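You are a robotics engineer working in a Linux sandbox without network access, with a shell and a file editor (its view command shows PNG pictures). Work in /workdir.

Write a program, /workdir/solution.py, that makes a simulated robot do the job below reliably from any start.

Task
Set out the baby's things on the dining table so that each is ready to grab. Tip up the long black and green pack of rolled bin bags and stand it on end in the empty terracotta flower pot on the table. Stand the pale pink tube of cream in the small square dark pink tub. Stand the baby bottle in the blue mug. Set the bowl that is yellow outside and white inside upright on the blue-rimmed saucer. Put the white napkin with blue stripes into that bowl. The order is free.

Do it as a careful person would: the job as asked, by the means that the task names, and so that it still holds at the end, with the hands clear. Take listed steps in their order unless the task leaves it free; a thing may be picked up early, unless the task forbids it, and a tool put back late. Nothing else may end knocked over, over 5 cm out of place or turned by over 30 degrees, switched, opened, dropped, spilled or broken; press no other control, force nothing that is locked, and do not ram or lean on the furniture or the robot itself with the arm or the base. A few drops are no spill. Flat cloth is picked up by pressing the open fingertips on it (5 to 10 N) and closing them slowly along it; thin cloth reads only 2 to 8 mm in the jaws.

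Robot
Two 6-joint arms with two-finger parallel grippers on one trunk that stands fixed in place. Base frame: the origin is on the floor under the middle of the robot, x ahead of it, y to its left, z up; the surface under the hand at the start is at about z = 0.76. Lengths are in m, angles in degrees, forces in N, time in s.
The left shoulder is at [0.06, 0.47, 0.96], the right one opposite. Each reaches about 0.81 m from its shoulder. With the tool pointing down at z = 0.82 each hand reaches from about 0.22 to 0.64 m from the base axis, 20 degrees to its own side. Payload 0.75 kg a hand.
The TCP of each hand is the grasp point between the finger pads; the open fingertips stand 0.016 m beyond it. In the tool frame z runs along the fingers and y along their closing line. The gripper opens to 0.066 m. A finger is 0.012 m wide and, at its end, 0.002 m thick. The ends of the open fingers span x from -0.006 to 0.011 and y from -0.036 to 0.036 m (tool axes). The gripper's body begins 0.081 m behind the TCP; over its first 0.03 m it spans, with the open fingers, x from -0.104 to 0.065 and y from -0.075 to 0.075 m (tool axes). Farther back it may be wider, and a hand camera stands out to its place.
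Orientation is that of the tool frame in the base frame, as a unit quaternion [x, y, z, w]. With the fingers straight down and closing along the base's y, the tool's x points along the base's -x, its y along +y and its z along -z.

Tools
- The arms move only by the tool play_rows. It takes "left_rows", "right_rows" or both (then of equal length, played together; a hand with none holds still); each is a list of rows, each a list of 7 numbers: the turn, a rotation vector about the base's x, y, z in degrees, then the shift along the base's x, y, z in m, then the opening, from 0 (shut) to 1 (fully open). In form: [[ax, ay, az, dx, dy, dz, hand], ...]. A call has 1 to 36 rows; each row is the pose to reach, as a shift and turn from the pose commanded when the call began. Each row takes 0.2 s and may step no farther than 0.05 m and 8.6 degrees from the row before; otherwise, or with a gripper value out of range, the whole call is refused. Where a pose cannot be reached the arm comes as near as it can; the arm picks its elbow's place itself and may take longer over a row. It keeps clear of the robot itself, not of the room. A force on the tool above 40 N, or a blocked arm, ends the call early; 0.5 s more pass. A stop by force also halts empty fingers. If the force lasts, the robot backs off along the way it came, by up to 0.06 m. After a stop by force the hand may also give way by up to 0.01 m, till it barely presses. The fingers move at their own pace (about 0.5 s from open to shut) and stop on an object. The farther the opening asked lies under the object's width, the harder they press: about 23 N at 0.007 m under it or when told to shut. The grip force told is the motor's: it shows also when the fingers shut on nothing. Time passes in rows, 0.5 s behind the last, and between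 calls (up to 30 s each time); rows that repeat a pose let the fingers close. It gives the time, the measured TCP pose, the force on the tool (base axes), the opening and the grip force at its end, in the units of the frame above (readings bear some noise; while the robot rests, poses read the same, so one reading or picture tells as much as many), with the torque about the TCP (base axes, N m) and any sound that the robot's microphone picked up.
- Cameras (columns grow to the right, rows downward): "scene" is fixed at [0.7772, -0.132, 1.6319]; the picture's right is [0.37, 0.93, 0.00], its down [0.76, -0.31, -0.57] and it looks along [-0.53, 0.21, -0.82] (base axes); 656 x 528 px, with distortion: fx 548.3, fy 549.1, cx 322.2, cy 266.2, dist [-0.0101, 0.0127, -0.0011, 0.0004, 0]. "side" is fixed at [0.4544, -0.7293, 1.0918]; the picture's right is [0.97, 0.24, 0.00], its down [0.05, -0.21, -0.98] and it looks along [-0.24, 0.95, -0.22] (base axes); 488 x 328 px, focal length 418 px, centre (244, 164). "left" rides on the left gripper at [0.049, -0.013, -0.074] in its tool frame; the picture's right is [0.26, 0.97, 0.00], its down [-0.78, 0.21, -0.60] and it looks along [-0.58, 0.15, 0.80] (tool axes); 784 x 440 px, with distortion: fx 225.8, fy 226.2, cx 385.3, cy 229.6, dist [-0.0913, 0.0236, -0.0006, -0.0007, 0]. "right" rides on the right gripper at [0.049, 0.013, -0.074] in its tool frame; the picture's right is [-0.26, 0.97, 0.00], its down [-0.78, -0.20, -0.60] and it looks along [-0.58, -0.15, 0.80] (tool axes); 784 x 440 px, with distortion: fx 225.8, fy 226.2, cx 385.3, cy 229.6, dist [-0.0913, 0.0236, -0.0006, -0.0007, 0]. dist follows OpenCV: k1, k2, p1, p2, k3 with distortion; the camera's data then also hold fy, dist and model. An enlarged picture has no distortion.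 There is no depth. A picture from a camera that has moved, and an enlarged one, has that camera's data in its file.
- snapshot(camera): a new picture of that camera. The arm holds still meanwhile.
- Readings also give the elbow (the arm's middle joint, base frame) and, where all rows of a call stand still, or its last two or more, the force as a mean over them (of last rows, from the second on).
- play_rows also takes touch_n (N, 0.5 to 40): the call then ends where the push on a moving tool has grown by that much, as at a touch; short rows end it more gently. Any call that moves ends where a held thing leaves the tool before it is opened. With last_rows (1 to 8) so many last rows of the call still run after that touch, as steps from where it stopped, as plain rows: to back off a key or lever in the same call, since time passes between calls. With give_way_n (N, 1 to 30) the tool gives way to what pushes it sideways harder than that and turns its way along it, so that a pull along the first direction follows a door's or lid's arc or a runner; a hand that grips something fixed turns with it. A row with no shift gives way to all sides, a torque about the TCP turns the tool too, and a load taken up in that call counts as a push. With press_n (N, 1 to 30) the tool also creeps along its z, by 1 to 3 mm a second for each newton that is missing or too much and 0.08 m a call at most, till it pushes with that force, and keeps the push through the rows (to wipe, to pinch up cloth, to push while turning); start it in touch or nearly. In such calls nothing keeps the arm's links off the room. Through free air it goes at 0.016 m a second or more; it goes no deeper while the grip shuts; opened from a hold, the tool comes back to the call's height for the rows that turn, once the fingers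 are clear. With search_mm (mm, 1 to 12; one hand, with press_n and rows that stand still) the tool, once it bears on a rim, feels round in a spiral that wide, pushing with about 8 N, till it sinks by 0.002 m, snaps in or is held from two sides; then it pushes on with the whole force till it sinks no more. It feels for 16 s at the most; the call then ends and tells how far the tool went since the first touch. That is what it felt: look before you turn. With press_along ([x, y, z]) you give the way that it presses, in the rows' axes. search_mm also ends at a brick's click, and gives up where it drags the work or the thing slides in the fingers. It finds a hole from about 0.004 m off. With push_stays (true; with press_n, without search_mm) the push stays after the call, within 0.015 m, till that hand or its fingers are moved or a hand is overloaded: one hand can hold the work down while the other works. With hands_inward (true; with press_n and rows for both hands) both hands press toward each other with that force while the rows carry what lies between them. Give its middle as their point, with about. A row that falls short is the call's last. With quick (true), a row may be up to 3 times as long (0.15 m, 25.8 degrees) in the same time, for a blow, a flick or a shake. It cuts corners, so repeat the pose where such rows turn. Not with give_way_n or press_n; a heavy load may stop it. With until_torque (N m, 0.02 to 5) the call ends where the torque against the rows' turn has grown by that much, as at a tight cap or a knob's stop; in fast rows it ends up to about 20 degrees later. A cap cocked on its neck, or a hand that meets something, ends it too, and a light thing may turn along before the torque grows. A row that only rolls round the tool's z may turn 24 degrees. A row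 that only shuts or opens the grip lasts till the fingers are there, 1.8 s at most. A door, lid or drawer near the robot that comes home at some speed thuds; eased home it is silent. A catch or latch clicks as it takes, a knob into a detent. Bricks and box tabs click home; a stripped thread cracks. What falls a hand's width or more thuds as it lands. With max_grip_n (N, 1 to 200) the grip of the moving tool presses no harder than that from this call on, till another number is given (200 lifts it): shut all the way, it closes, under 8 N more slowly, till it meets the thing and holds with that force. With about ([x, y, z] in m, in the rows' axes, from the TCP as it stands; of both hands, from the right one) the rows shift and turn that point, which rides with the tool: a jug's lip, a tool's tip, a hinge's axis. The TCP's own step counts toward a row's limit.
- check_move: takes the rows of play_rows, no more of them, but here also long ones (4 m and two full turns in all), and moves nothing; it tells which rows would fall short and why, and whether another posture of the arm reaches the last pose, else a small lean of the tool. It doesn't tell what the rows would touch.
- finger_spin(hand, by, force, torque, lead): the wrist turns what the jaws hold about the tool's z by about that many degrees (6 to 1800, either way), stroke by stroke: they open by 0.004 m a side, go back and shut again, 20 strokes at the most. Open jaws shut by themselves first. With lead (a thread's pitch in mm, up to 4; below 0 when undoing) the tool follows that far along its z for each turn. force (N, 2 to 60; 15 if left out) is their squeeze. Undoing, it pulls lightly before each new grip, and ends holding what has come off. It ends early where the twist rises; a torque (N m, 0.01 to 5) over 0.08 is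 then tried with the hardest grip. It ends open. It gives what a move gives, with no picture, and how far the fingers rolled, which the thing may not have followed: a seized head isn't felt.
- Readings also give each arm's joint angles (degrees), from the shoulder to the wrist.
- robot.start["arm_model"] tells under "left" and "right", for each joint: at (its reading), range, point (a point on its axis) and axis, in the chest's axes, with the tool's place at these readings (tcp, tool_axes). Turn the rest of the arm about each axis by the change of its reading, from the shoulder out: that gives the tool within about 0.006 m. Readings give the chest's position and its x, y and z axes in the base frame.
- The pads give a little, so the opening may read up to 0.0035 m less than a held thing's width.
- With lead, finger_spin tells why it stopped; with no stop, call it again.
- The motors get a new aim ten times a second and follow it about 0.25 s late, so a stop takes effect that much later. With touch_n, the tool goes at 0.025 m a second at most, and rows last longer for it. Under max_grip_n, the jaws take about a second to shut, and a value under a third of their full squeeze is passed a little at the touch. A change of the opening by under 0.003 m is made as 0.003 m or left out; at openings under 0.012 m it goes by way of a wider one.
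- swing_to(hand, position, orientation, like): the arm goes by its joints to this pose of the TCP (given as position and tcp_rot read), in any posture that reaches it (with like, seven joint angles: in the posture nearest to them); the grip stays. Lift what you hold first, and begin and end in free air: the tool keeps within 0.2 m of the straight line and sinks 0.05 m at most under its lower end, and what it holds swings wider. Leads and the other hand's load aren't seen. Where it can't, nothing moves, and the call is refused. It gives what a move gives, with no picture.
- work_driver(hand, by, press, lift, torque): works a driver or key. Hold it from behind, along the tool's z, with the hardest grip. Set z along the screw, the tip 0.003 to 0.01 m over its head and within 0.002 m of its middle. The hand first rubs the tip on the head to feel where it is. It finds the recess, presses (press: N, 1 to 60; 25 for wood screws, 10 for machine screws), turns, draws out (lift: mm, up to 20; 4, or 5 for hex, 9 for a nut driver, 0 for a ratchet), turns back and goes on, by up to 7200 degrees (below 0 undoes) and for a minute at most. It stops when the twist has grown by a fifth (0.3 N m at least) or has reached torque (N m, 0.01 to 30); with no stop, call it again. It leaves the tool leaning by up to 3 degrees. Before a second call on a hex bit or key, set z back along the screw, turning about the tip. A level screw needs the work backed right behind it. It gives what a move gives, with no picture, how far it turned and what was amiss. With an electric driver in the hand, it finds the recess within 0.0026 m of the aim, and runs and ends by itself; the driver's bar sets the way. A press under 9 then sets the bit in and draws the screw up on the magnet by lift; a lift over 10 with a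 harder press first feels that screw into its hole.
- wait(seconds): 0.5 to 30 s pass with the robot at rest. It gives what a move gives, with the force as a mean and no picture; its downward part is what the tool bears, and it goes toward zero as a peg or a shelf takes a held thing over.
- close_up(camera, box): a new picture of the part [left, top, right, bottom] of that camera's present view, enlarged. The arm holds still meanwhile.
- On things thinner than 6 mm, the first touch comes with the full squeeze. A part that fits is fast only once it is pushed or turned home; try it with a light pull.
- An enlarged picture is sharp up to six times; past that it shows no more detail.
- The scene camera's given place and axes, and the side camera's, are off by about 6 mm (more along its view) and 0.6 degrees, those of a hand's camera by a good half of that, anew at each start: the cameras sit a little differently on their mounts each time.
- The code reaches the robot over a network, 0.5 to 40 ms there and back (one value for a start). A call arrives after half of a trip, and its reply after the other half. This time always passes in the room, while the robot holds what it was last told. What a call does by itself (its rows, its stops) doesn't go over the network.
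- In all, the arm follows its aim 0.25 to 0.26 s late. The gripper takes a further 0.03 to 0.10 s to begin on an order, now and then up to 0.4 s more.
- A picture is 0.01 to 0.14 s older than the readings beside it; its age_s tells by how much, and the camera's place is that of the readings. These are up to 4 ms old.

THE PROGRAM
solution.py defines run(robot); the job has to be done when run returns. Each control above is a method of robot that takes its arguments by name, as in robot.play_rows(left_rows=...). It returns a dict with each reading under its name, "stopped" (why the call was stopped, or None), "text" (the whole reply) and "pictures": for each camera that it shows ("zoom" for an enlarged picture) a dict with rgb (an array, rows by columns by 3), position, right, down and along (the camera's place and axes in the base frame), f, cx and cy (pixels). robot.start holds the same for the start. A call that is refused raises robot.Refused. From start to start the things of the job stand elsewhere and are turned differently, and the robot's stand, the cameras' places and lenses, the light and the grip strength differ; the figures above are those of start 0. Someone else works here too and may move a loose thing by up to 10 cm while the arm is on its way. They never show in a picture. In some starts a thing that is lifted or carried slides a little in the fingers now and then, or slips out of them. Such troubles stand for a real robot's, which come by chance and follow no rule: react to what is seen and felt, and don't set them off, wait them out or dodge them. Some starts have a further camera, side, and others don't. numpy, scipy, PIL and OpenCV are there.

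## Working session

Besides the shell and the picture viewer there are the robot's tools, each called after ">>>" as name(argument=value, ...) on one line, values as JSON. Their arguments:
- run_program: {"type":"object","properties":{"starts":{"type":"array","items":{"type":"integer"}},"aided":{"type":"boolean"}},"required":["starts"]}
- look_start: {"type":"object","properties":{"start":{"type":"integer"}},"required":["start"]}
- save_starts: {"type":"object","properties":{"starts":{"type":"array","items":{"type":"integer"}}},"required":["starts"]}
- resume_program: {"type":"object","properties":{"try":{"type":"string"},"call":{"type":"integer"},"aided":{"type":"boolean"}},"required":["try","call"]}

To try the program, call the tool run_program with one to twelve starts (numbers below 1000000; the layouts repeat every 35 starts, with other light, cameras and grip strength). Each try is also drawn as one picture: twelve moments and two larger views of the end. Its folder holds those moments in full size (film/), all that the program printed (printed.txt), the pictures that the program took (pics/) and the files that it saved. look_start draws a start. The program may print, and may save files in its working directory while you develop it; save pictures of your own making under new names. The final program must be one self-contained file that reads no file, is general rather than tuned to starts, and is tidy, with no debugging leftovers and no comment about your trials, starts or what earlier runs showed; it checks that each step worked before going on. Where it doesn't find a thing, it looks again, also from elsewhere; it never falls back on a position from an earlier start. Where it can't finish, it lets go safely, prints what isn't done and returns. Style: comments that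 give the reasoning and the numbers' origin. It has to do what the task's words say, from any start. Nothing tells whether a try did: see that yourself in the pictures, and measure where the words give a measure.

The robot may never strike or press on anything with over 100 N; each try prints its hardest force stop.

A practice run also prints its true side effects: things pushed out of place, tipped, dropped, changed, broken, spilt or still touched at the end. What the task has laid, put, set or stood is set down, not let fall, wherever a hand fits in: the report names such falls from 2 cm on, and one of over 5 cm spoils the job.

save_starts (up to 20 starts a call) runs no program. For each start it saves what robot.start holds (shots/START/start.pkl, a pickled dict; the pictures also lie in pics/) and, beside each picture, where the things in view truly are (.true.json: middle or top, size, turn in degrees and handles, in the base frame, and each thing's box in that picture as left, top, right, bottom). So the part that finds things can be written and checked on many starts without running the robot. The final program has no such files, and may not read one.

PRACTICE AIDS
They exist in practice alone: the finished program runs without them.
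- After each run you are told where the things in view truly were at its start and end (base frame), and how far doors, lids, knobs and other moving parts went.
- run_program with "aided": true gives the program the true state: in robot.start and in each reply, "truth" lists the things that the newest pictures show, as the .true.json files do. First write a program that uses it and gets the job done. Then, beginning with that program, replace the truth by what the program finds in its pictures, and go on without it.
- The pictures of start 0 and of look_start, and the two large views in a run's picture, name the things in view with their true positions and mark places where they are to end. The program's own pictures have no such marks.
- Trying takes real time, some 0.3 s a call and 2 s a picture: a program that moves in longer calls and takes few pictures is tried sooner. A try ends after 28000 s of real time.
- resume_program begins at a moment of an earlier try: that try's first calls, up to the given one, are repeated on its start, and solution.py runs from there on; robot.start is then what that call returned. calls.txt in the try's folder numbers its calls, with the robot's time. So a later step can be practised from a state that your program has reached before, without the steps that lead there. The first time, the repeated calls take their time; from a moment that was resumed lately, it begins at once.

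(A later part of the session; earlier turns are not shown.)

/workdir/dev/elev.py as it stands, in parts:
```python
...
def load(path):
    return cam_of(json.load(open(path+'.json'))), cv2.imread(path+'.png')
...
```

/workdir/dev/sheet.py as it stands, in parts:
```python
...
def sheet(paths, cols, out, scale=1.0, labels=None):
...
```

```bash
cd /workdir; ls; ls src dev runs; cat src/a_shapes.py
```

```text
dev
pics
runs
shots
solution.py
src
start0
view
dev:
P.py
col.py
elev.py
explore_lib.py
fr.py
geo.py
kin.py
sheet.py
t1.py
t2.py
t3.py
t4.py
t5.py
t6.py
t7.py
t8.py
top.py
v1.py

runs:
003_start0
004_start0
004_start17
004_start9
005_start1
005_start2
006_start0

src:
a_shapes.py
b_view.py
import numpy as np
import cv2
from scipy.spatial import ConvexHull
from scipy.spatial.transform import Rotation

TABLE = 0.76                    # height of the table top (task sheet)
UP = np.array([0.0, 0.0, 1.0])


# ---------------------------------------------------------------- geometry

def turn(axis, degrees):
    return Rotation.from_euler(axis, degrees, degrees=True).as_matrix()


def rotation(vector):
    return Rotation.from_rotvec(vector).as_matrix()


def unit(v):
    return v / max(np.linalg.norm(v), 1e-9)


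class Pose:
    """A rigid frame; a * b is the frame b, given in a, seen from outside."""

    def __init__(self, p=(0, 0, 0), R=np.eye(3)):
        self.p, self.R = np.array(p, float), np.array(R, float)

    def __mul__(self, other):
        return Pose(self.R @ other.p + self.p, self.R @ other.R)

    def inv(self):
        return Pose(-self.R.T @ self.p, self.R.T)

    def apply(self, points):
        return points @ self.R.T + self.p

    def local(self, points):
        return (points - self.p) @ self.R

    def shifted(self, by):
        return Pose(self.p + by, self.R)

    def step_to(self, other):
        """Turn (rotation vector, rad) and shift that lead to the other pose, in base axes."""
        return np.r_[Rotation.from_matrix(other.R @ self.R.T).as_rotvec(), other.p - self.p]

    def stepped(self, step):
        return Pose(self.p + step[3:], rotation(step[:3]) @ self.R)


# ------------------------------------------------------------------ shapes

def rings(*profile, half=(0, 0), n=40):
    """Points of a round body from (radius, height) pairs in mm; half pulls it out to a rounded box."""
    a = (np.arange(n) + 0.5) * 2 * np.pi / n
    c, s = np.cos(a), np.sin(a)
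    return np.vstack([np.c_[r * c + half[0] * np.sign(c), r * s + half[1] * np.sign(s), np.full(n, z)]
                      for r, z in profile]) / 1000


def box(x, y, z):
    """Corners of a box from three ranges in mm."""
    return np.array([[a, b, c] for a in x for b in y for c in z]) / 1000


class Part:
    """A convex piece of a thing. Its outline in a picture is an edge with `colour` inside,
    or, for colour "line", a thin blue line."""

    def __init__(self, points, colour=None):
        self.points, self.colour = points, colour
        self.middle = points.mean(0)
        self.radius = np.linalg.norm(points - self.middle, axis=1).max()
        solid = np.ptp(points[:, 2]) > 0
        self.planes = np.unique(ConvexHull(points).equations.round(5), axis=0) if solid else None

    def distance(self, points):
        """Distance from the piece, a little too small near its corners; below 0 inside."""
        return (points @ self.planes[:, :3].T + self.planes[:, 3]).max(-1)

    def blocks(self, points, eye, grown):
        """Which of the sight lines from the points to the eye pass through the piece."""
        a = points @ self.planes[:, :3].T + self.planes[:, 3] - grown
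        b = eye @ self.planes[:, :3].T + self.planes[:, 3] - grown
        t = a / np.where(a == b, 1e-12, a - b)
        enter, leave = np.where(a > 0, t, 0).max(1), np.where(b > 0, t, 1).min(1)
        return (enter < leave) & ~((a > 0) & (b > 0)).any(1)


# The pack's body: a roll that is pinched flat toward the two sealed ends.
ROLL = np.vstack([rings((24.5, 29), (24.5, 161)) * [1.03, 1, 1], rings((24.5, 14), (24.5, 176)) * [0.1, 1, 1]])

# Sizes in mm, measured in enlarged pictures. The origin is the middle of the foot, z the axis.
SHAPES = {
    "tub": [Part(rings((5, 0), (7.5, 65), half=(29.5, 34.5), n=16), "crimson")],
    "pot": [Part(rings((59.5, 85), (59.5, 108)), "clay"), Part(rings((39.3, 0), (56, 85)), "clay")],
    "mug": [Part(rings((36, 90)), "china"), Part(rings((37.6, 90)), "line"),
            Part(rings((23.5, 0), (35.5, 26), (38.3, 90)))],
    "bowl": [Part(rings((61.3, 65.5)), "white"), Part(rings((30, 0), (47, 22), (58, 40), (65, 65)))],
    "saucer": [Part(rings((35, 0), (68, 16), (68, 18)), "white"), Part(rings((63, 18)), "line")],
    "tube": [Part(rings((1, 0), (4, 2), (6.6, 7), (6.6, 103), (4, 108), (1, 110), half=(15.5, 5.5), n=16), "pink")],
    "bottle": [Part(rings((23, 0), (26.5, 5), (26.5, 86)), "white"),
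               Part(rings((24, 116), (24, 130), (22, 132)), "salmon"),
               Part(rings((15.5, 132), (5, 164), n=12))],
    "pack": [Part(ROLL, "wrapper"), Part(box((-1, 1), (-25, 25), (0, 190)), "wrapper"),
             Part(np.maximum(ROLL, [-1, 0.011, -1])[ROLL[:, 1] > 0.009], "green")],
}
HEIGHT = {name: max(part.points[:, 2].max() for part in parts) for name, parts in SHAPES.items()}
SYMMETRY = {"tub": 180, "tube": 180, "pack": 360}     # turn that looks the same; the others are round
LYING = {"pack": (turn("y", -90), 0.026), "tube": (turn("x", 90), 0.0125), "bottle": (turn("y", -90), 0.027)}


def resting(name, lying, x, y, yaw):
    """Pose of a thing that stands or lies on the table with its middle over x, y."""
    if not lying:
        return Pose((x, y, TABLE), turn("z", yaw))
    R, height = LYING[name]
    return Pose((x, y, TABLE + height), turn("z", yaw) @ R) * Pose((0, 0, -HEIGHT[name] / 2))


# Cuts through a finger in mm: z, range of x, range of y from the gripping face.
FINGER = [(16, (-4, 7), (0, 2)), (-32, (-21, 20), (2, 24)), (-46, (-26, 29), (4, 27)), (-78, (-21, 21), (5, 28))]


def finger(side, opening):
    """One finger in the tool frame, as convex pieces from the tip back. It tapers both ways."""
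    cuts = [box(x, y, (z,)) for z, x, y in FINGER]
    return [(np.vstack(pair) + [0, opening / 2, 0]) * [1, side, 1] for pair in zip(cuts, cuts[1:])]


# The rest of the hand in the tool frame: rail, motor, the two camera housings, wrist.
HAND_BODY = [box((-22, 22), (-76, 76), (-101, -75)), box((-38, 30), (-22, 22), (-137, -88)),
             box((-113, -38), (-22, 22), (-141, -100)), box((20, 64), (-27, 27), (-92, -71)),
             box((-38, 38), (-38, 38), (-235, -135))]
```

```bash
cd /workdir; cat src/b_view.py
```

```text
# ----------------------------------------------------------------- pictures

# Colours as ranges of log(R/G), log(G/B) and log brightness, after the picture has been
# balanced so that the yellow tablecloth reads CLOTH. That takes out exposure and colour cast.
CLOTH = np.array([0.10, 0.32, 0.0])
COLOURS = {
    "crimson": [((0.7, 9), (-9, 0.05), (-9, 9))],
    "clay": [((0.40, 1.1), (0.22, 9), (-9, 0.3))],
    "white": [((-0.02, 0.14), (-0.02, 0.20), (-0.6, 9))],
    "china": [((-0.02, 0.16), (0.02, 0.23), (-1.5, 9))],
    "pink": [((0.14, 0.55), (-0.2, 0.10), (-0.8, 9))],
    "salmon": [((0.17, 0.6), (-0.02, 0.19), (-0.8, 9))],
    "green": [((-9, -0.15), (0.25, 9), (-9, 9))],
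    "wrapper": [((-9, -0.1), (0.2, 9), (-9, 9)), ((-9, 0.2), (-0.3, 0.15), (-9, -0.8))],
    "black": [((-9, 0.25), (-0.3, 0.2), (-9, -0.9))],
}
SOFT = np.array([0.05, 0.06, 0.3])      # over this much beyond its range a colour fades out


def sample(image, uv):
    flat = uv.reshape(len(uv), -1, 2).astype(np.float32)
    return cv2.remap(image, flat, None, cv2.INTER_LINEAR).reshape(uv.shape[:-1] + image.shape[2:])


class Body:
    """Something whose pose is estimated: a thing, a camera or a hand."""

    def __init__(self, pose, name=None):
        self.pose, self.name = pose, name
        self.carrier = None                 # the hand that holds it
        self.info = np.eye(6)               # inverse covariance of turn and shift

    def doubt(self, degrees, mm, axes=np.eye(3)):
        """Say how far the pose may be off about and along the given axes."""
        sigma = np.r_[np.radians(degrees) * np.ones(3), np.ones(3) * mm / 1000]
        both = np.kron(np.eye(2), axes)
        self.info = both @ np.diag(sigma ** -2) @ both.T
        return self


def camera_pose(picture):
    axes = np.array([picture["right"], picture["down"], picture["along"]], float).T
    return Pose(picture["position"], Rotation.from_matrix(axes).as_matrix())


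class View:
    """One picture, taken by a camera that sits at `mount` on `body`."""

    def __init__(self, picture, body, mount=Pose()):
        self.body, self.mount = body, mount
        self.f = np.array([picture["f"], picture.get("fy", picture["f"])])
        self.centre = np.array([picture["cx"], picture["cy"]])
        self.dist = np.array(picture.get("dist", np.zeros(5)))
        self.rgb = cv2.GaussianBlur(picture["rgb"].astype(np.float32), (0, 0), 0.7)
        self.light = cv2.GaussianBlur(picture["rgb"].astype(np.float32) ** 2, (0, 0), 0.7)
        self.free = np.pad(np.ones(np.array(self.rgb.shape[:2]) - 6, np.float32), 3)
        self.maps = {}
        r, g, b = np.log(self.rgb + 12).transpose(2, 0, 1)     # 12: keeps the grain of dark pixels small
        self.tone = np.dstack([r - g, g - b, (r + g + b) / 3])
        self.tone += (CLOTH - self.cloth_tone()).astype(np.float32)

    @property
    def pose(self):
        return self.body.pose * self.mount

    def cloth_tone(self):
        grid = np.stack(np.meshgrid(np.arange(0.25, 0.75, 0.01), np.arange(-0.2, 0.42, 0.01), TABLE), -1)
        tones = sample(self.tone, self.project(grid.reshape(-1, 3)))
        yellow = (abs(tones[:, 0] - 0.1) < 0.16) & (abs(tones[:, 1] - 0.37) < 0.2) & (tones[:, 2] > 4.2)
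        return np.median(tones[yellow], 0) if yellow.sum() > 30 else CLOTH + [0, 0, 5.1]

    def pixels(self, local):
        """Pixels of points in the camera's frame; points behind it land far outside the picture."""
        xy = np.clip(local[..., :2] / np.maximum(local[..., 2:], 1e-3), -4, 4)
        x, y = xy[..., 0], xy[..., 1]
        k1, k2, p1, p2, k3 = self.dist
        r2 = x * x + y * y
        k = 1 + r2 * (k1 + r2 * (k2 + r2 * k3))
        bent = np.stack([x * k + 2 * p1 * x * y + p2 * (r2 + 2 * x * x),
                         y * k + 2 * p2 * x * y + p1 * (r2 + 2 * y * y)], -1)
        return bent * self.f + self.centre

    def project(self, points):
        return self.pixels(self.pose.local(points))

    def like(self, colour):
        """How much each pixel looks like the colour, 0 to 1. For "line": how blue and dark it is."""
        if colour not in self.maps:
            if colour == "line":
                self.maps[colour] = self.tone @ np.float32([-1, -1, -0.7])
            else:
                fits = []
                for ranges in np.array(COLOURS[colour], np.float32):
                    beyond = np.maximum(ranges[:, 0] - self.tone, self.tone - ranges[:, 1]) / SOFT
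                    fits.append(np.clip(1 - np.maximum.reduce(list(beyond.transpose(2, 0, 1))), 0, 1))
                self.maps[colour] = np.max(fits, 0).astype(np.float32)
        return self.maps[colour]

    def outline(self, points, count):
        """Points along the outline of a convex set: in space, in pixels, and their outward normals."""
        local = self.pose.local(points)
        flat = np.clip(local[:, :2] / np.maximum(local[:, 2:], 0.004), -50, 50)
        loop = cv2.convexHull(flat.astype(np.float32), returnPoints=False)[:, 0]
        loop = np.r_[loop, loop[0]]
        run = np.r_[0, np.cumsum(np.linalg.norm(np.diff(flat[loop], axis=0), axis=1))]
        at = (np.arange(count) + 0.5) / count * run[-1]
        on, ahead, behind = (np.c_[tuple(np.interp(at + d, run, c) for c in points[loop].T)]
                             for d in (0, run[-1] / 200, -run[-1] / 200))
        along = self.project(ahead) - self.project(behind)
        along /= np.linalg.norm(along, axis=1, keepdims=True) + 1e-9
        return on, self.project(on), np.c_[along[:, 1], -along[:, 0]]

    def cover(self, points, margin):
        """Mark what lies behind a piece of the robot as not seen."""
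        depth = self.pose.local(points)[:, 2]
        if depth.max() > 0.02:
            forward = np.maximum(0.005 - depth, 0)[:, None] * self.pose.R[:, 2]
            polygon = np.clip(self.outline(points + forward, 300)[1], -3000, 3000).astype(np.int32)
            cv2.fillPoly(self.free, [polygon], 0)
            cv2.polylines(self.free, [polygon], True, 0, 2 * margin)

    def contrast(self, colour, uv, normal, gap):
        """How well the pixels `gap` to either side of the points fit an outline of the colour, 0 to 1."""
        image = self.like(colour)
        inside, outside = sample(image, uv - gap * normal), sample(image, uv + gap * normal)
        if colour == "line":        # the blue lines stand out by 0.1 to 0.5, by distance
            return np.clip((sample(image, uv) - np.maximum(inside, outside)) / 0.12, 0, 1)
        return np.clip(inside - outside, 0, 1)


class Trace:
    """The stretches of one part's outline that nothing hides in a view."""

    def __init__(self, view, thing, part, things):
        self.view, self.thing, self.colour = view, thing, part.colour
        eye = view.pose.p
        self.depth = view.pose.local(thing.pose.apply(part.middle))[2]
        self.scale = view.f[0] / max(self.depth, 0.05) / 1000           # pixels per mm
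        count = int(np.clip(part.radius * 1000 * self.scale * 1.2, 24, 70))
        points, uv, normal = view.outline(thing.pose.apply(part.points), count)
        seen = sample(view.free, uv) > 0.99
        seen &= self.depth > 0.03
        sight = (eye - points) / np.linalg.norm(eye - points, axis=1, keepdims=True)
        for other in things if seen.any() else ():
            for piece in SHAPES[other.name]:
                if piece is part or piece.planes is None:
                    continue
                if np.linalg.norm(np.cross(other.pose.apply(piece.middle) - points, sight), axis=1).min() > piece.radius + 0.003:
                    continue
                if other is not thing:
                    start, grown = points + 0.004 * sight, 0.002
                elif piece.colour == part.colour:       # no edge shows in front of the same colour either
                    start, grown = points - 0.2 * sight, -0.0005
                else:
                    start, grown = points + 0.004 * sight, -0.0005
                seen &= ~piece.blocks(other.pose.local(start), other.pose.local(eye), grown)
        self.points, self.uv, self.normal = points[seen], uv[seen], normal[seen]
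        self.weight = min(1.0, 30 / count)          # neighbouring points share their errors
        self.gap = max(1.8, 2.2 * self.scale) if self.colour == "line" else 1.8

    def match(self, reach):
        """For each point: pixels along its normal to the best edge within reach, and how good that is."""
        steps = np.arange(-reach - 1, reach + 1.1, 0.5)
        normal = self.normal[:, None]
        uv = self.uv[:, None] + steps[:, None] * normal
        fits = self.view.contrast(self.colour, uv, normal, self.gap) * sample(self.view.free, uv)
        if self.colour == "line":
            blue = self.view.like("line")
            peak = 2 * sample(blue, uv) - sample(blue, uv - self.gap * normal) - sample(blue, uv + self.gap * normal)
        else:
            peak = np.linalg.norm(sample(self.view.light, uv + 0.7 * normal) - sample(self.view.light, uv - 0.7 * normal), axis=2)
        # The colour says which edge it is, the steepest change says exactly where it lies.
        top = np.zeros(peak.shape, bool)
        top[:, 1:-1] = (peak[:, 1:-1] >= peak[:, 2:]) & (peak[:, 1:-1] > peak[:, :-2])
        fits = cv2.dilate(fits, np.ones((1, 3))) * top
        best = (fits * np.maximum(peak, 0) ** 0.3 * np.exp(-0.5 * (steps / (1.2 * reach)) ** 2)).argmax(1)
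        rows, best = np.arange(len(best)), np.clip(best, 1, len(steps) - 2)
        a, b, c = (peak[rows, best + k] for k in (-1, 0, 1))
        fine = np.clip((c - a) / np.maximum(2 * b - a - c, 1e-6) / 4, -0.25, 0.25)
        return steps[best] + fine, fits[rows, best]


def traces(views, wanted, things):
    found = [Trace(view, thing, part, things) for view in views for thing in wanted
             for part in SHAPES[thing.name] if part.colour]
    return [trace for trace in found if len(trace.points) > 2]


def support(views, thing, things):
    """Share of the thing's expected outline that the pictures show, and how many points that rests on."""
    hits = total = 0.0
    for trace in traces(views, [thing], things):
        offset, fits = trace.match(3)
        hits += trace.weight * (np.minimum(1.5 * fits, 1) * (abs(offset) < 1.3 + 0.8 * trace.scale)).sum()
        total += trace.weight * len(fits)
    return hits / max(total, 1), total


def fit(views, wanted, things, free, reaches=(8, 5, 3, 3)):
    """Move the `free` bodies until the outlines of the `wanted` things lie on the edges in the pictures.

    Robust least squares, with each body's doubt as its prior. Returns the covariance of each body."""
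    column = {body: slice(6 * i, 6 * i + 6) for i, body in enumerate(free)}
    prior = np.zeros((6 * len(free),) * 2)
    for body in free:
        prior[column[body], column[body]] = body.info
    moved, normal = np.zeros(len(prior)), prior
    for reach in reaches:
        rows, offsets, weights, widths = [], [], [], []
        for trace in traces(views, wanted, things):
            offset, fits = trace.match(reach)
            slope = np.stack([((trace.view.project(trace.points + 1e-4 * e) - trace.uv) * trace.normal).sum(1)
                              for e in np.eye(3)], 1) / 1e-4
            row = np.zeros((len(offset), len(prior)))
            for body, sign in ((trace.thing, 1), (trace.thing.carrier, 1), (trace.view.body, -1)):
                if body in column:
                    row[:, column[body]] += sign * np.c_[np.cross(trace.points - body.pose.p, slope), slope]
            sigma = np.hypot(0.7, 0.7 * trace.scale)        # grain of the picture, and 0.7 mm of the shapes
            rows.append(row)
            offsets.append(offset)
            weights.append(fits * trace.weight / sigma ** 2)
            widths.append(np.full(len(offset), max(sigma, reach / 4)))
        if not rows:
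            break
        J, offset, weight, width = (np.concatenate(v) for v in (rows, offsets, weights, widths))
        step = np.zeros(len(prior))
        for widen in (3, 2, 1.5, 1, 1, 1):
            w = weight / (1 + ((offset - J @ step) / (widen * 1.5 * width)) ** 2) ** 2
            normal = J.T @ (w[:, None] * J) + prior
            step = np.linalg.solve(normal, J.T @ (w * offset) - prior @ moved)
        moved += step
        held = [(thing, thing.carrier.pose.inv() * (thing.pose.stepped(step[column[thing]]) if thing in column else thing.pose))
                for thing in things if thing.carrier]
        for body in free:
            body.pose = body.pose.stepped(step[column[body]])
        for thing, grip in held:
            thing.pose = thing.carrier.pose * grip
    covariance = np.linalg.inv(normal)
    return {body: covariance[column[body], column[body]] for body in free}


def on_table(thing, mm):
    """Prior for a thing that rests on the table: it can only slide and turn."""
    return thing.doubt([0.05, 0.05, 2 * mm if thing.name in SYMMETRY else 0.05], np.array([mm, mm, 0.1]))


def search(name, views, others, lying=False):
    """Look for a thing all over the part of the table that the arms reach. Returns it and its merit."""
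    cell, tile = 0.005, 0.06
    near = np.arange(-tile / 2, tile / 2 - 1e-9, cell)
    offsets = np.stack(np.meshgrid(near, near, 0.0), -1).reshape(-1, 1, 3)
    parts = [part for part in SHAPES[name] if part.colour]
    key = [part for part in parts if part.colour != "line"][-1]
    yaws = np.arange(0, 360, 10) if lying else np.arange(0, SYMMETRY.get(name, 1), 20)
    peaks = []
    for x in np.arange(0.23, 0.76, tile):
        for y in np.arange(-0.27, 0.5, tile):
            middles = resting(name, lying, x, y, 0).apply(np.array([0, 0, key.middle[2]])) + 1.5 * offsets
            if max(sample(view.like(key.colour), view.project(middles)).mean() for view in views) < 0.04:
                continue
            best = (0, None)
            for yaw in yaws:
                pose = resting(name, lying, x, y, yaw)
                score = 0
                for view in views:
                    for part in parts:
                        points, _, normal = view.outline(pose.apply(part.points), 24)
                        uv = view.project(points + offsets)
                        gap = 1.5 + cell * view.f[0] / np.linalg.norm(points[0] - view.pose.p)
                        score = score + (view.contrast(part.colour, uv, normal, gap) * sample(view.free, uv)).sum(1)
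                if score.max() > best[0]:
                    best = (score.max(), pose.shifted(offsets[score.argmax(), 0]))
            peaks += [best] * (best[1] is not None)
    winner, merit = None, 0.0
    for _, pose in sorted(peaks, key=lambda peak: -peak[0])[:4]:
        thing = on_table(Body(pose, name), 15)
        fit(views, [thing], others + [thing], [thing], (6, 4, 3))
        share, total = support(views, thing, others + [thing])
        if share * total / (total + 10) > merit:
            winner, merit = thing, share * total / (total + 10)
    return winner, merit


def aim(view, things):
    """Rough alignment of a hand camera: the turn of the hand, up to 8 degrees, that fits the outlines best."""
    found = traces([view], [thing for thing in things if not thing.carrier], things)
    if not found:
        return
    for degrees, gap in ((np.arange(-7.5, 7.6, 1.5), 5), (np.arange(-1.5, 1.6, 0.5), 2.5)):
        turns = np.radians(np.stack(np.meshgrid(degrees, degrees, degrees[::2]), -1).reshape(-1, 3)) @ view.body.pose.R.T
        back = rotation(-turns)
        score = -0.05 * (np.degrees(turns) ** 2).sum(1)
        for trace in found:
            pivot = view.body.pose.p
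            uv = view.project(np.einsum("kij,nj->kni", back, trace.points - pivot) + pivot)
            score += trace.weight * (view.contrast(trace.colour, uv, trace.normal, gap) * sample(view.free, uv)).sum(1)
        view.body.pose = view.body.pose.stepped(np.r_[turns[score.argmax()], 0, 0, 0])
```

```bash
cd /workdir; cat dev/P.py dev/kin.py dev/explore_lib.py dev/sheet.py dev/t6.py dev/t3.py dev/t2.py
```

```text
import glob
for _f in sorted(glob.glob('/workdir/src/[ab]_*.py')): exec(compile(open(_f).read(),_f,'exec'))
import pickle,json,time
NAMES={'roll of bin bags':'pack','flower pot':'pot','hand cream tube':'tube','sponge caddy':'tub','baby bottle':'bottle','tea mug':'mug','breakfast bowl':'bowl','saucer':'saucer'}
def truth_things(T):
    out={}
    for t in T:
        if t['name'] in NAMES and 'centre' in t:
            n=NAMES[t['name']]; x,y=t['centre'][:2]
            if n=='mug': x-=.0143*np.cos(np.radians(t['yaw'])); y-=.0143*np.sin(np.radians(t['yaw']))
            out[n]=Body(resting(n,n=='pack',x,y,t['yaw']),n)
    return out
def mid(t): return t.pose.apply(np.array([0,0,HEIGHT[t.name]/2]))
def draw(view,things,k=1,match=True):
    im=cv2.resize(np.clip(view.rgb[...,::-1]*(0.5+0.5*view.free[...,None]),0,255).astype(np.uint8),None,fx=k,fy=k,interpolation=cv2.INTER_CUBIC)
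    for t in traces([view],things,things):
        off,fits=t.match(3)
        for u,o,f in zip(t.uv,off,fits):
            cv2.circle(im,tuple((((u+.5)*k-.5)*16).astype(int).tolist()),16,(0,255,0) if f>.3 and abs(o)<1.3+.8*t.scale else (0,0,255),-1,cv2.LINE_AA,4)
    return im
def hand_view(pic,tool,g):
    b=Body(tool); v=View(pic,b,tool.inv()*camera_pose(pic))
    for s in(-1,1):
        for q in finger(s,g): v.cover(tool.apply(q),10)
    return v
def tool_of(o,s): return Pose(o[s+'_position'],Rotation.from_quat(o[s+'_tcp_rot']).as_matrix())
import numpy as np
from scipy.spatial.transform import Rotation as Rot
UP=np.hypot(.06,.3); OFF=np.arctan2(.06,.3); FORE=.3; HAND=.2
def Rz(a): c,s=np.cos(a),np.sin(a); return np.array([[c,-s,0],[s,c,0],[0,0,1]])
def Ry(a): c,s=np.cos(a),np.sin(a); return np.array([[c,0,s],[0,1,0],[-s,0,c]])
def fk(q,sg):
    R=Rz(q[0])@Ry(q[1]); p=np.array([.06,sg*.47,.96])+R@[.06,0,.3]
    R=R@Ry(q[2]); p=p+R@[0,0,FORE]
    R=R@Rz(q[3])@Ry(q[4])@Rz(q[5]); return p+R@[0,0,HAND],R
def ik(p,R,sg):
    w=p-HAND*R[:,2]-[.06,sg*.47,.96]
    q0=np.arctan2(w[1],w[0]); r=np.hypot(w[0],w[1]); d=np.linalg.norm(w)
    b=np.arccos(np.clip((d*d-UP*UP-FORE*FORE)/(2*UP*FORE),-1,1))
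    q1=np.arctan2(r,w[2])-np.arctan2(FORE*np.sin(b),UP+FORE*np.cos(b))-OFF; q2=b+OFF
    M=(Rz(q0)@Ry(q1+q2)).T@R
    return np.array([q0,q1,q2,np.arctan2(M[1,2],M[0,2]),np.arccos(M[2,2]),np.arctan2(M[2,1],-M[2,0])])
import numpy as np, pickle, time
from scipy.spatial.transform import Rotation as Rot
DOWN=np.diag([-1.,1,-1])
def ori(psi,th=0,roll=0):
    return (Rot.from_euler('z',psi,degrees=True)*Rot.from_euler('y',-th,degrees=True)).as_matrix()@DOWN@Rot.from_euler('z',roll,degrees=True).as_matrix()
class Arm:
    def __init__(s,robot,side):
        s.r=robot; s.side=side; s.read(robot.start); s.cp=s.p.copy(); s.cR=s.R.copy(); s.g=1.0
    def read(s,o):
        s.o=o; s.p=np.array(o[s.side+'_position']); s.R=Rot.from_quat(o[s.side+'_tcp_rot']).as_matrix()
    def go(s,p,R,g=None,step=0.03,turn=7,**kw):
        if g is not None: s.g=g
        d=np.array(p)-s.cp; w=Rot.from_matrix(R@s.cR.T).as_rotvec(degrees=True)
        n=int(max(1,np.ceil(np.linalg.norm(d)/step),np.ceil(np.linalg.norm(w)/turn)))
        rows=[[*(w*i/n),*(d*i/n),s.g] for i in range(1,n+1)]
        o=s.r.play_rows(**{s.side+'_rows':[[float(v) for v in r] for r in rows]},**kw)
        s.read(o); s.cp=np.array(p,float); s.cR=R
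        e=Rot.from_matrix(s.R@R.T).as_rotvec(degrees=True)
        print(s.side,'to',np.round(p,3),'err',np.round((s.p-p)*1000,1),np.round(e,1),o['stopped'],o[s.side+'_joint angles'],o[s.side+'_wrist_force'], [ (k,v) for k,v in o.items() if 'short' in k])
        return o
import sys, cv2, numpy as np
def sheet(paths, cols, out, scale=1.0, labels=None):
    ims=[]
    for i,p in enumerate(paths):
        im=cv2.imread(p) if isinstance(p,str) else p.copy()
        if scale!=1: im=cv2.resize(im,None,fx=scale,fy=scale,interpolation=cv2.INTER_AREA if scale<1 else cv2.INTER_CUBIC)
        if labels: cv2.putText(im,str(labels[i]),(4,18),0,0.6,(0,255,255),2)
        ims.append(im)
    h=max(i.shape[0] for i in ims); w=max(i.shape[1] for i in ims)
    rows=(len(ims)+cols-1)//cols
    S=np.zeros((rows*h,cols*w,3),np.uint8)
    for k,im in enumerate(ims):
        S[(k//cols)*h:(k//cols)*h+im.shape[0],(k%cols)*w:(k%cols)*w+im.shape[1]]=im
    cv2.imwrite(out,S)
import sys; sys.path.insert(0,'dev')
from P import *; import P
np.set_printoptions(precision=2,suppress=True,linewidth=200)
COLOURS['black']=[((-9,0.25),(-0.3,0.2),(-9,-0.75))]
th=np.array([-4,7,0,2,-16,16,2,19.])  # tip x0 x1 y0 y1 ; back (z=-20)
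def shapes(th,g):
    out=[]
    for s in(-1,1):
        tip=np.vstack([box(th[:2],th[2:4],(16,)),box(th[4:6],th[6:8],(-20,))]); back=np.vstack([box(th[4:6]+[-1,1],th[6:8]+[-1,1],(-19,)),box((-27,29),(2,28),(-46,))])
        out+=[Part((tip+[0,g/2,0])*[1,s,1],'black'),Part((back+[0,g/2,0])*[1,s,1])]
    return out
V=[]
for i in range(0,40):
    d=pickle.load(open(f'shots/{i}/start.pkl','rb'))
    for cam in('left','right'):
        tool=tool_of(d,cam); v=View(d['pictures'][cam],Body(camera_pose(d['pictures'][cam]))); v.like('black'); del v.rgb, v.tone
        V.append((v,tool,cam))
for it in range(4):
    SHAPES['fingers']=shapes(th,.0659); H=np.eye(8)/9; g=np.zeros(8); S=[]; sup=[]
    for v,tool,cam in V:
        f=Body(tool,'fingers').doubt(.35,3.5); fit([v],[f],[f],[f],(12,8,4,3)); s=tool.step_to(f.pose); S.append(np.r_[np.degrees(s[:3]@tool.R),s[3:]@tool.R*1000]); sup.append(support([v],f,[f])[0])
        A=[];B=[];r=[];w=[]
        for t in traces([v],[f],[f]):
            off,fits=t.match(4); L=f.pose.local(t.points)*1000; sg=np.sign(L[:,1]); y=abs(L[:,1])-32.95
            k=(16-L[:,2])/36; c=th[:4]*(1-k[:,None])+th[4:]*k[:,None]
            a=(L[:,0]-c[:,0])/(c[:,1]-c[:,0]); b=(y-c[:,2])/(c[:,3]-c[:,2])
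            sl=np.stack([((v.project(t.points+1e-4*e)-t.uv)*t.normal).sum(1) for e in tool.R.T],1)/0.1
            q=np.c_[sl[:,0]*(1-a),sl[:,0]*a,sl[:,1]*sg*(1-b),sl[:,1]*sg*b]
            A.append(np.c_[q*(1-k[:,None]),q*k[:,None]]); B.append(np.c_[np.cross(L,sl)*np.pi/180,sl]); r.append(off); w.append(fits/(1+(off/2)**2)**2*.3)
        A,B,r,w=map(np.concatenate,(A,B,r,w)); Pm=np.diag(1/np.r_[[.35]*3,[3.5]*3]**2)
        Hb=np.linalg.inv(B.T@(w[:,None]*B)+Pm); C=A.T@(w[:,None]*B)
        H+=A.T@(w[:,None]*A)-C@Hb@C.T; g+=A.T@(w*r)-C@Hb@(B.T@(w*r)-Pm@S[-1])
    S=np.array(S); print(th,'mean',S.mean(0),'sd',S.std(0),'sup',np.percentile(sup,[0,10,50]))
    th=th+np.linalg.solve(H,g)
print(th)
import sys; sys.path.insert(0,'dev')
from P import *; from sheet import sheet
cams=sys.argv[1].split(',')
for i in range(40):
    d=pickle.load(open(f'shots/{i}/start.pkl','rb'))
    T=truth_things(json.load(open(f'shots/{i}/pics/000_scene.true.json'))['things'])
    views=[View(d['pictures'][c],Body(camera_pose(d['pictures'][c])).doubt(.6,6)) for c in cams]
    t0=time.time(); things=[]; s=''
    for n in ['pot','tub','bowl','mug','tube','bottle','saucer','pack']:
        th,m=search(n,views,things,n=='pack')
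        e=1000*np.linalg.norm(mid(th)-mid(T[n])) if th else 999
        if th: things.append(th)
        s+=' %s %3d %.2f%s'%(n,e,m,'!' if e>25 else ' ')
    print('%2d'%i,s,'%.1fs'%(time.time()-t0))
import sys; sys.path.insert(0,'dev')
from P import *; from sheet import sheet
np.set_printoptions(precision=2,suppress=True,linewidth=200)
def allviews(starts=range(0,40,1)):
    for i in starts:
        d=pickle.load(open(f'shots/{i}/start.pkl','rb'))
        T=truth_things(json.load(open(f'shots/{i}/pics/000_scene.true.json'))['things']); things=list(T.values())
        for cam,p in d['pictures'].items():
            if cam in('scene','side'): v=View(p,Body(camera_pose(p)).doubt(.6,6))
            else: v=hand_view(p,tool_of(d,cam),.066); v.body.doubt(3,8); aim(v,things)
            fit([v],things,things,[v.body],(10,6,4,3,3))
            yield i,cam,v,things
if __name__=='__main__':
    A={}
    for i,cam,v,things in allviews(range(0,40,2)):
        for th in things:
            for k,part in enumerate(SHAPES[th.name]):
                if not part.colour: continue
                t=Trace(v,th,part,things)
                if len(t.points)<3: continue
                off,fits=t.match(4)
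                tin=sample(v.tone,t.uv+(np.clip(off,-2,2)*(fits>.3)-1.8)[:,None]*t.normal)
                A.setdefault((th.name,k,part.colour),[]).append(np.c_[th.pose.local(t.points)*1000,off/t.scale,fits,tin,np.full(len(off),cam in('left','right')),np.full(len(off),t.scale)])
    for k,a in A.items():
        a=np.vstack(a); g=a[(a[:,4]>.4)&(a[:,9]>.5)]
        zs=np.unique(np.percentile(g[:,2],[0,10,30,50,70,90,100]).round())
        s=' '.join('z%d:%.1f'%(z,np.median(g[abs(g[:,2]-z)<4,3])) for z in zs if (abs(g[:,2]-z)<4).sum()>5)
        print(k,'hit %.2f'%(a[:,4]>.3).mean(),s,'| tone',*[np.percentile(a[:,5+j],[10,50,90]) for j in range(3)])
        if k[0]=='pack':
            print('   by y',' '.join('y%d:%.1f(%.2f)'%(y,np.median(g[abs(g[:,1]-y)<2.5,3]),(a[abs(a[:,1]-y)<2.5,4]>.3).mean()) for y in range(-25,26,5) if (abs(g[:,1]-y)<2.5).sum()>5))
```

View /workdir/start0/pics/000_scene.png

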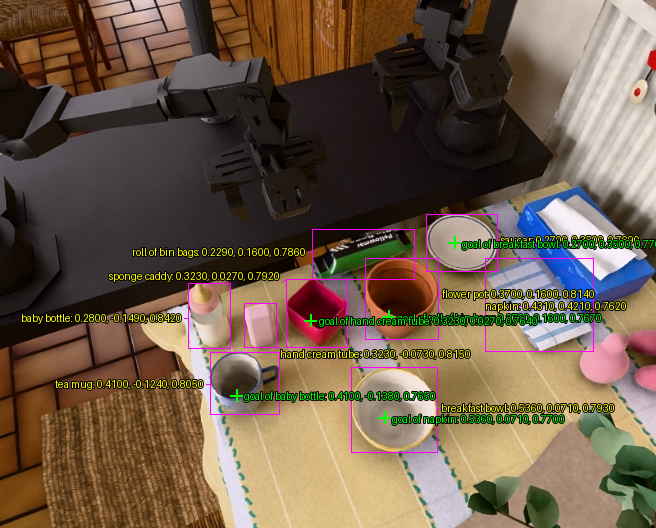

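```bash
cd /workdir; cat > dev/n0.py <<'E'
import sys; sys.path.insert(0,'dev')
from P import *; from sheet import sheet
ims=[]
for s in (0,9,17):
    L=pickle.load(open(f'runs/004_start{s}/log.pkl','rb'))
    print([ (e['tag'],e['cam']) for e in L['log']])
    for e in L['log']:
        if 'nap' in e['tag'] and e['cam']=='left': ims.append(e['pic']['rgb'][...,::-1].copy())
    print([t for t in L['truth'] if t['name'] in('napkin','tissue box','pompom toy')])
sheet(ims,2,'view/nap.png')
E
python3 dev/n0.py
```

```text
[('hand0', 'zoom'), ('hand90', 'zoom'), ('bottle_hi', 'right'), ('bottle', 'right'), ('bottle2', 'right'), ('mug', 'right'), ('tub', 'right'), ('tube', 'right'), ('bottle_again', 'right'), ('scene', 'scene'), ('napkin_hi', 'left'), ('napkin', 'left'), ('saucer', 'left'), ('pack_hi', 'left'), ('pack', 'left'), ('pot', 'left'), ('bowl_hi', 'left'), ('bowl', 'left'), ('pot_again', 'left')]
[{'name': 'napkin', 'centre': [0.431, 0.421, 0.762], 'corners': [[0.524, 0.36, 0.77], [0.524, 0.47, 0.771], [0.347, 0.47, 0.761], [0.347, 0.36, 0.761]], 'top_z': 0.776, 'own_corners': [[0.347, 0.47, 0.76], [0.347, 0.47, 0.761], [0.346, 0.469, 0.761], [0.347, 0.47, 0.761]], 'lies_open': 0.28}]
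[('bottle_hi', 'right'), ('bottle', 'right'), ('bottle2', 'right'), ('mug', 'right'), ('tub', 'right'), ('tube', 'right'), ('bottle_again', 'right'), ('scene', 'scene'), ('napkin_hi', 'left'), ('napkin', 'left'), ('saucer', 'left'), ('pack_hi', 'left'), ('pack', 'left'), ('pot', 'left'), ('bowl_hi', 'left'), ('bowl', 'left'), ('pot_again', 'left')]
[{'name': 'napkin', 'centre': [0.481, 0.421, 0.762], 'corners': [[0.574, 0.36, 0.77], [0.574, 0.47, 0.771], [0.397, 0.47, 0.761], [0.397, 0.36, 0.761]], 'top_z': 0.776, 'own_corners': [[0.397, 0.47, 0.76], [0.397, 0.47, 0.761], [0.396, 0.469, 0.761], [0.397, 0.47, 0.761]], 'lies_open': 0.28}, {'name': 'tissue box', 'centre': [0.425, 0.545, 0.794], 'size': [0.125, 0.22, 0.068], 'yaw': -90.0, 'tilt': 0, 'foot_top_z': [0.76, 0.828]}, {'name': 'pompom toy', 'centre': [0.634, 0.441, 0.79], 'corners': [[0.656, 0.41, 0.785], [0.656, 0.47, 0.785], [0.612, 0.468, 0.82], [0.614, 0.41, 0.785]], 'top_z': 0.836}]
[('bottle_hi', 'right'), ('bottle', 'right'), ('bottle2', 'right'), ('mug', 'right'), ('tub', 'right'), ('tube', 'right'), ('bottle_again', 'right'), ('scene', 'scene'), ('napkin_hi', 'left'), ('napkin', 'left'), ('saucer', 'left'), ('pack_hi', 'left'), ('pack', 'left'), ('pot', 'left'), ('bowl_hi', 'left'), ('bowl', 'left'), ('pot_again', 'left')]
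[{'name': 'napkin', 'centre': [0.431, 0.371, 0.762], 'corners': [[0.524, 0.31, 0.77], [0.524, 0.42, 0.771], [0.347, 0.42, 0.761], [0.347, 0.31, 0.761]], 'top_z': 0.776, 'own_corners': [[0.347, 0.42, 0.76], [0.347, 0.42, 0.761], [0.346, 0.419, 0.761], [0.347, 0.42, 0.761]], 'lies_open': 0.28}, {'name': 'tissue box', 'centre': [0.375, 0.495, 0.794], 'size': [0.125, 0.22, 0.068], 'yaw': -90.0, 'tilt': 0, 'foot_top_z': [0.76, 0.828]}, {'name': 'pompom toy', 'centre': [0.584, 0.391, 0.79], 'corners': [[0.606, 0.36, 0.785], [0.606, 0.42, 0.785], [0.561, 0.418, 0.82], [0.564, 0.36, 0.785]], 'top_z': 0.836}]
```

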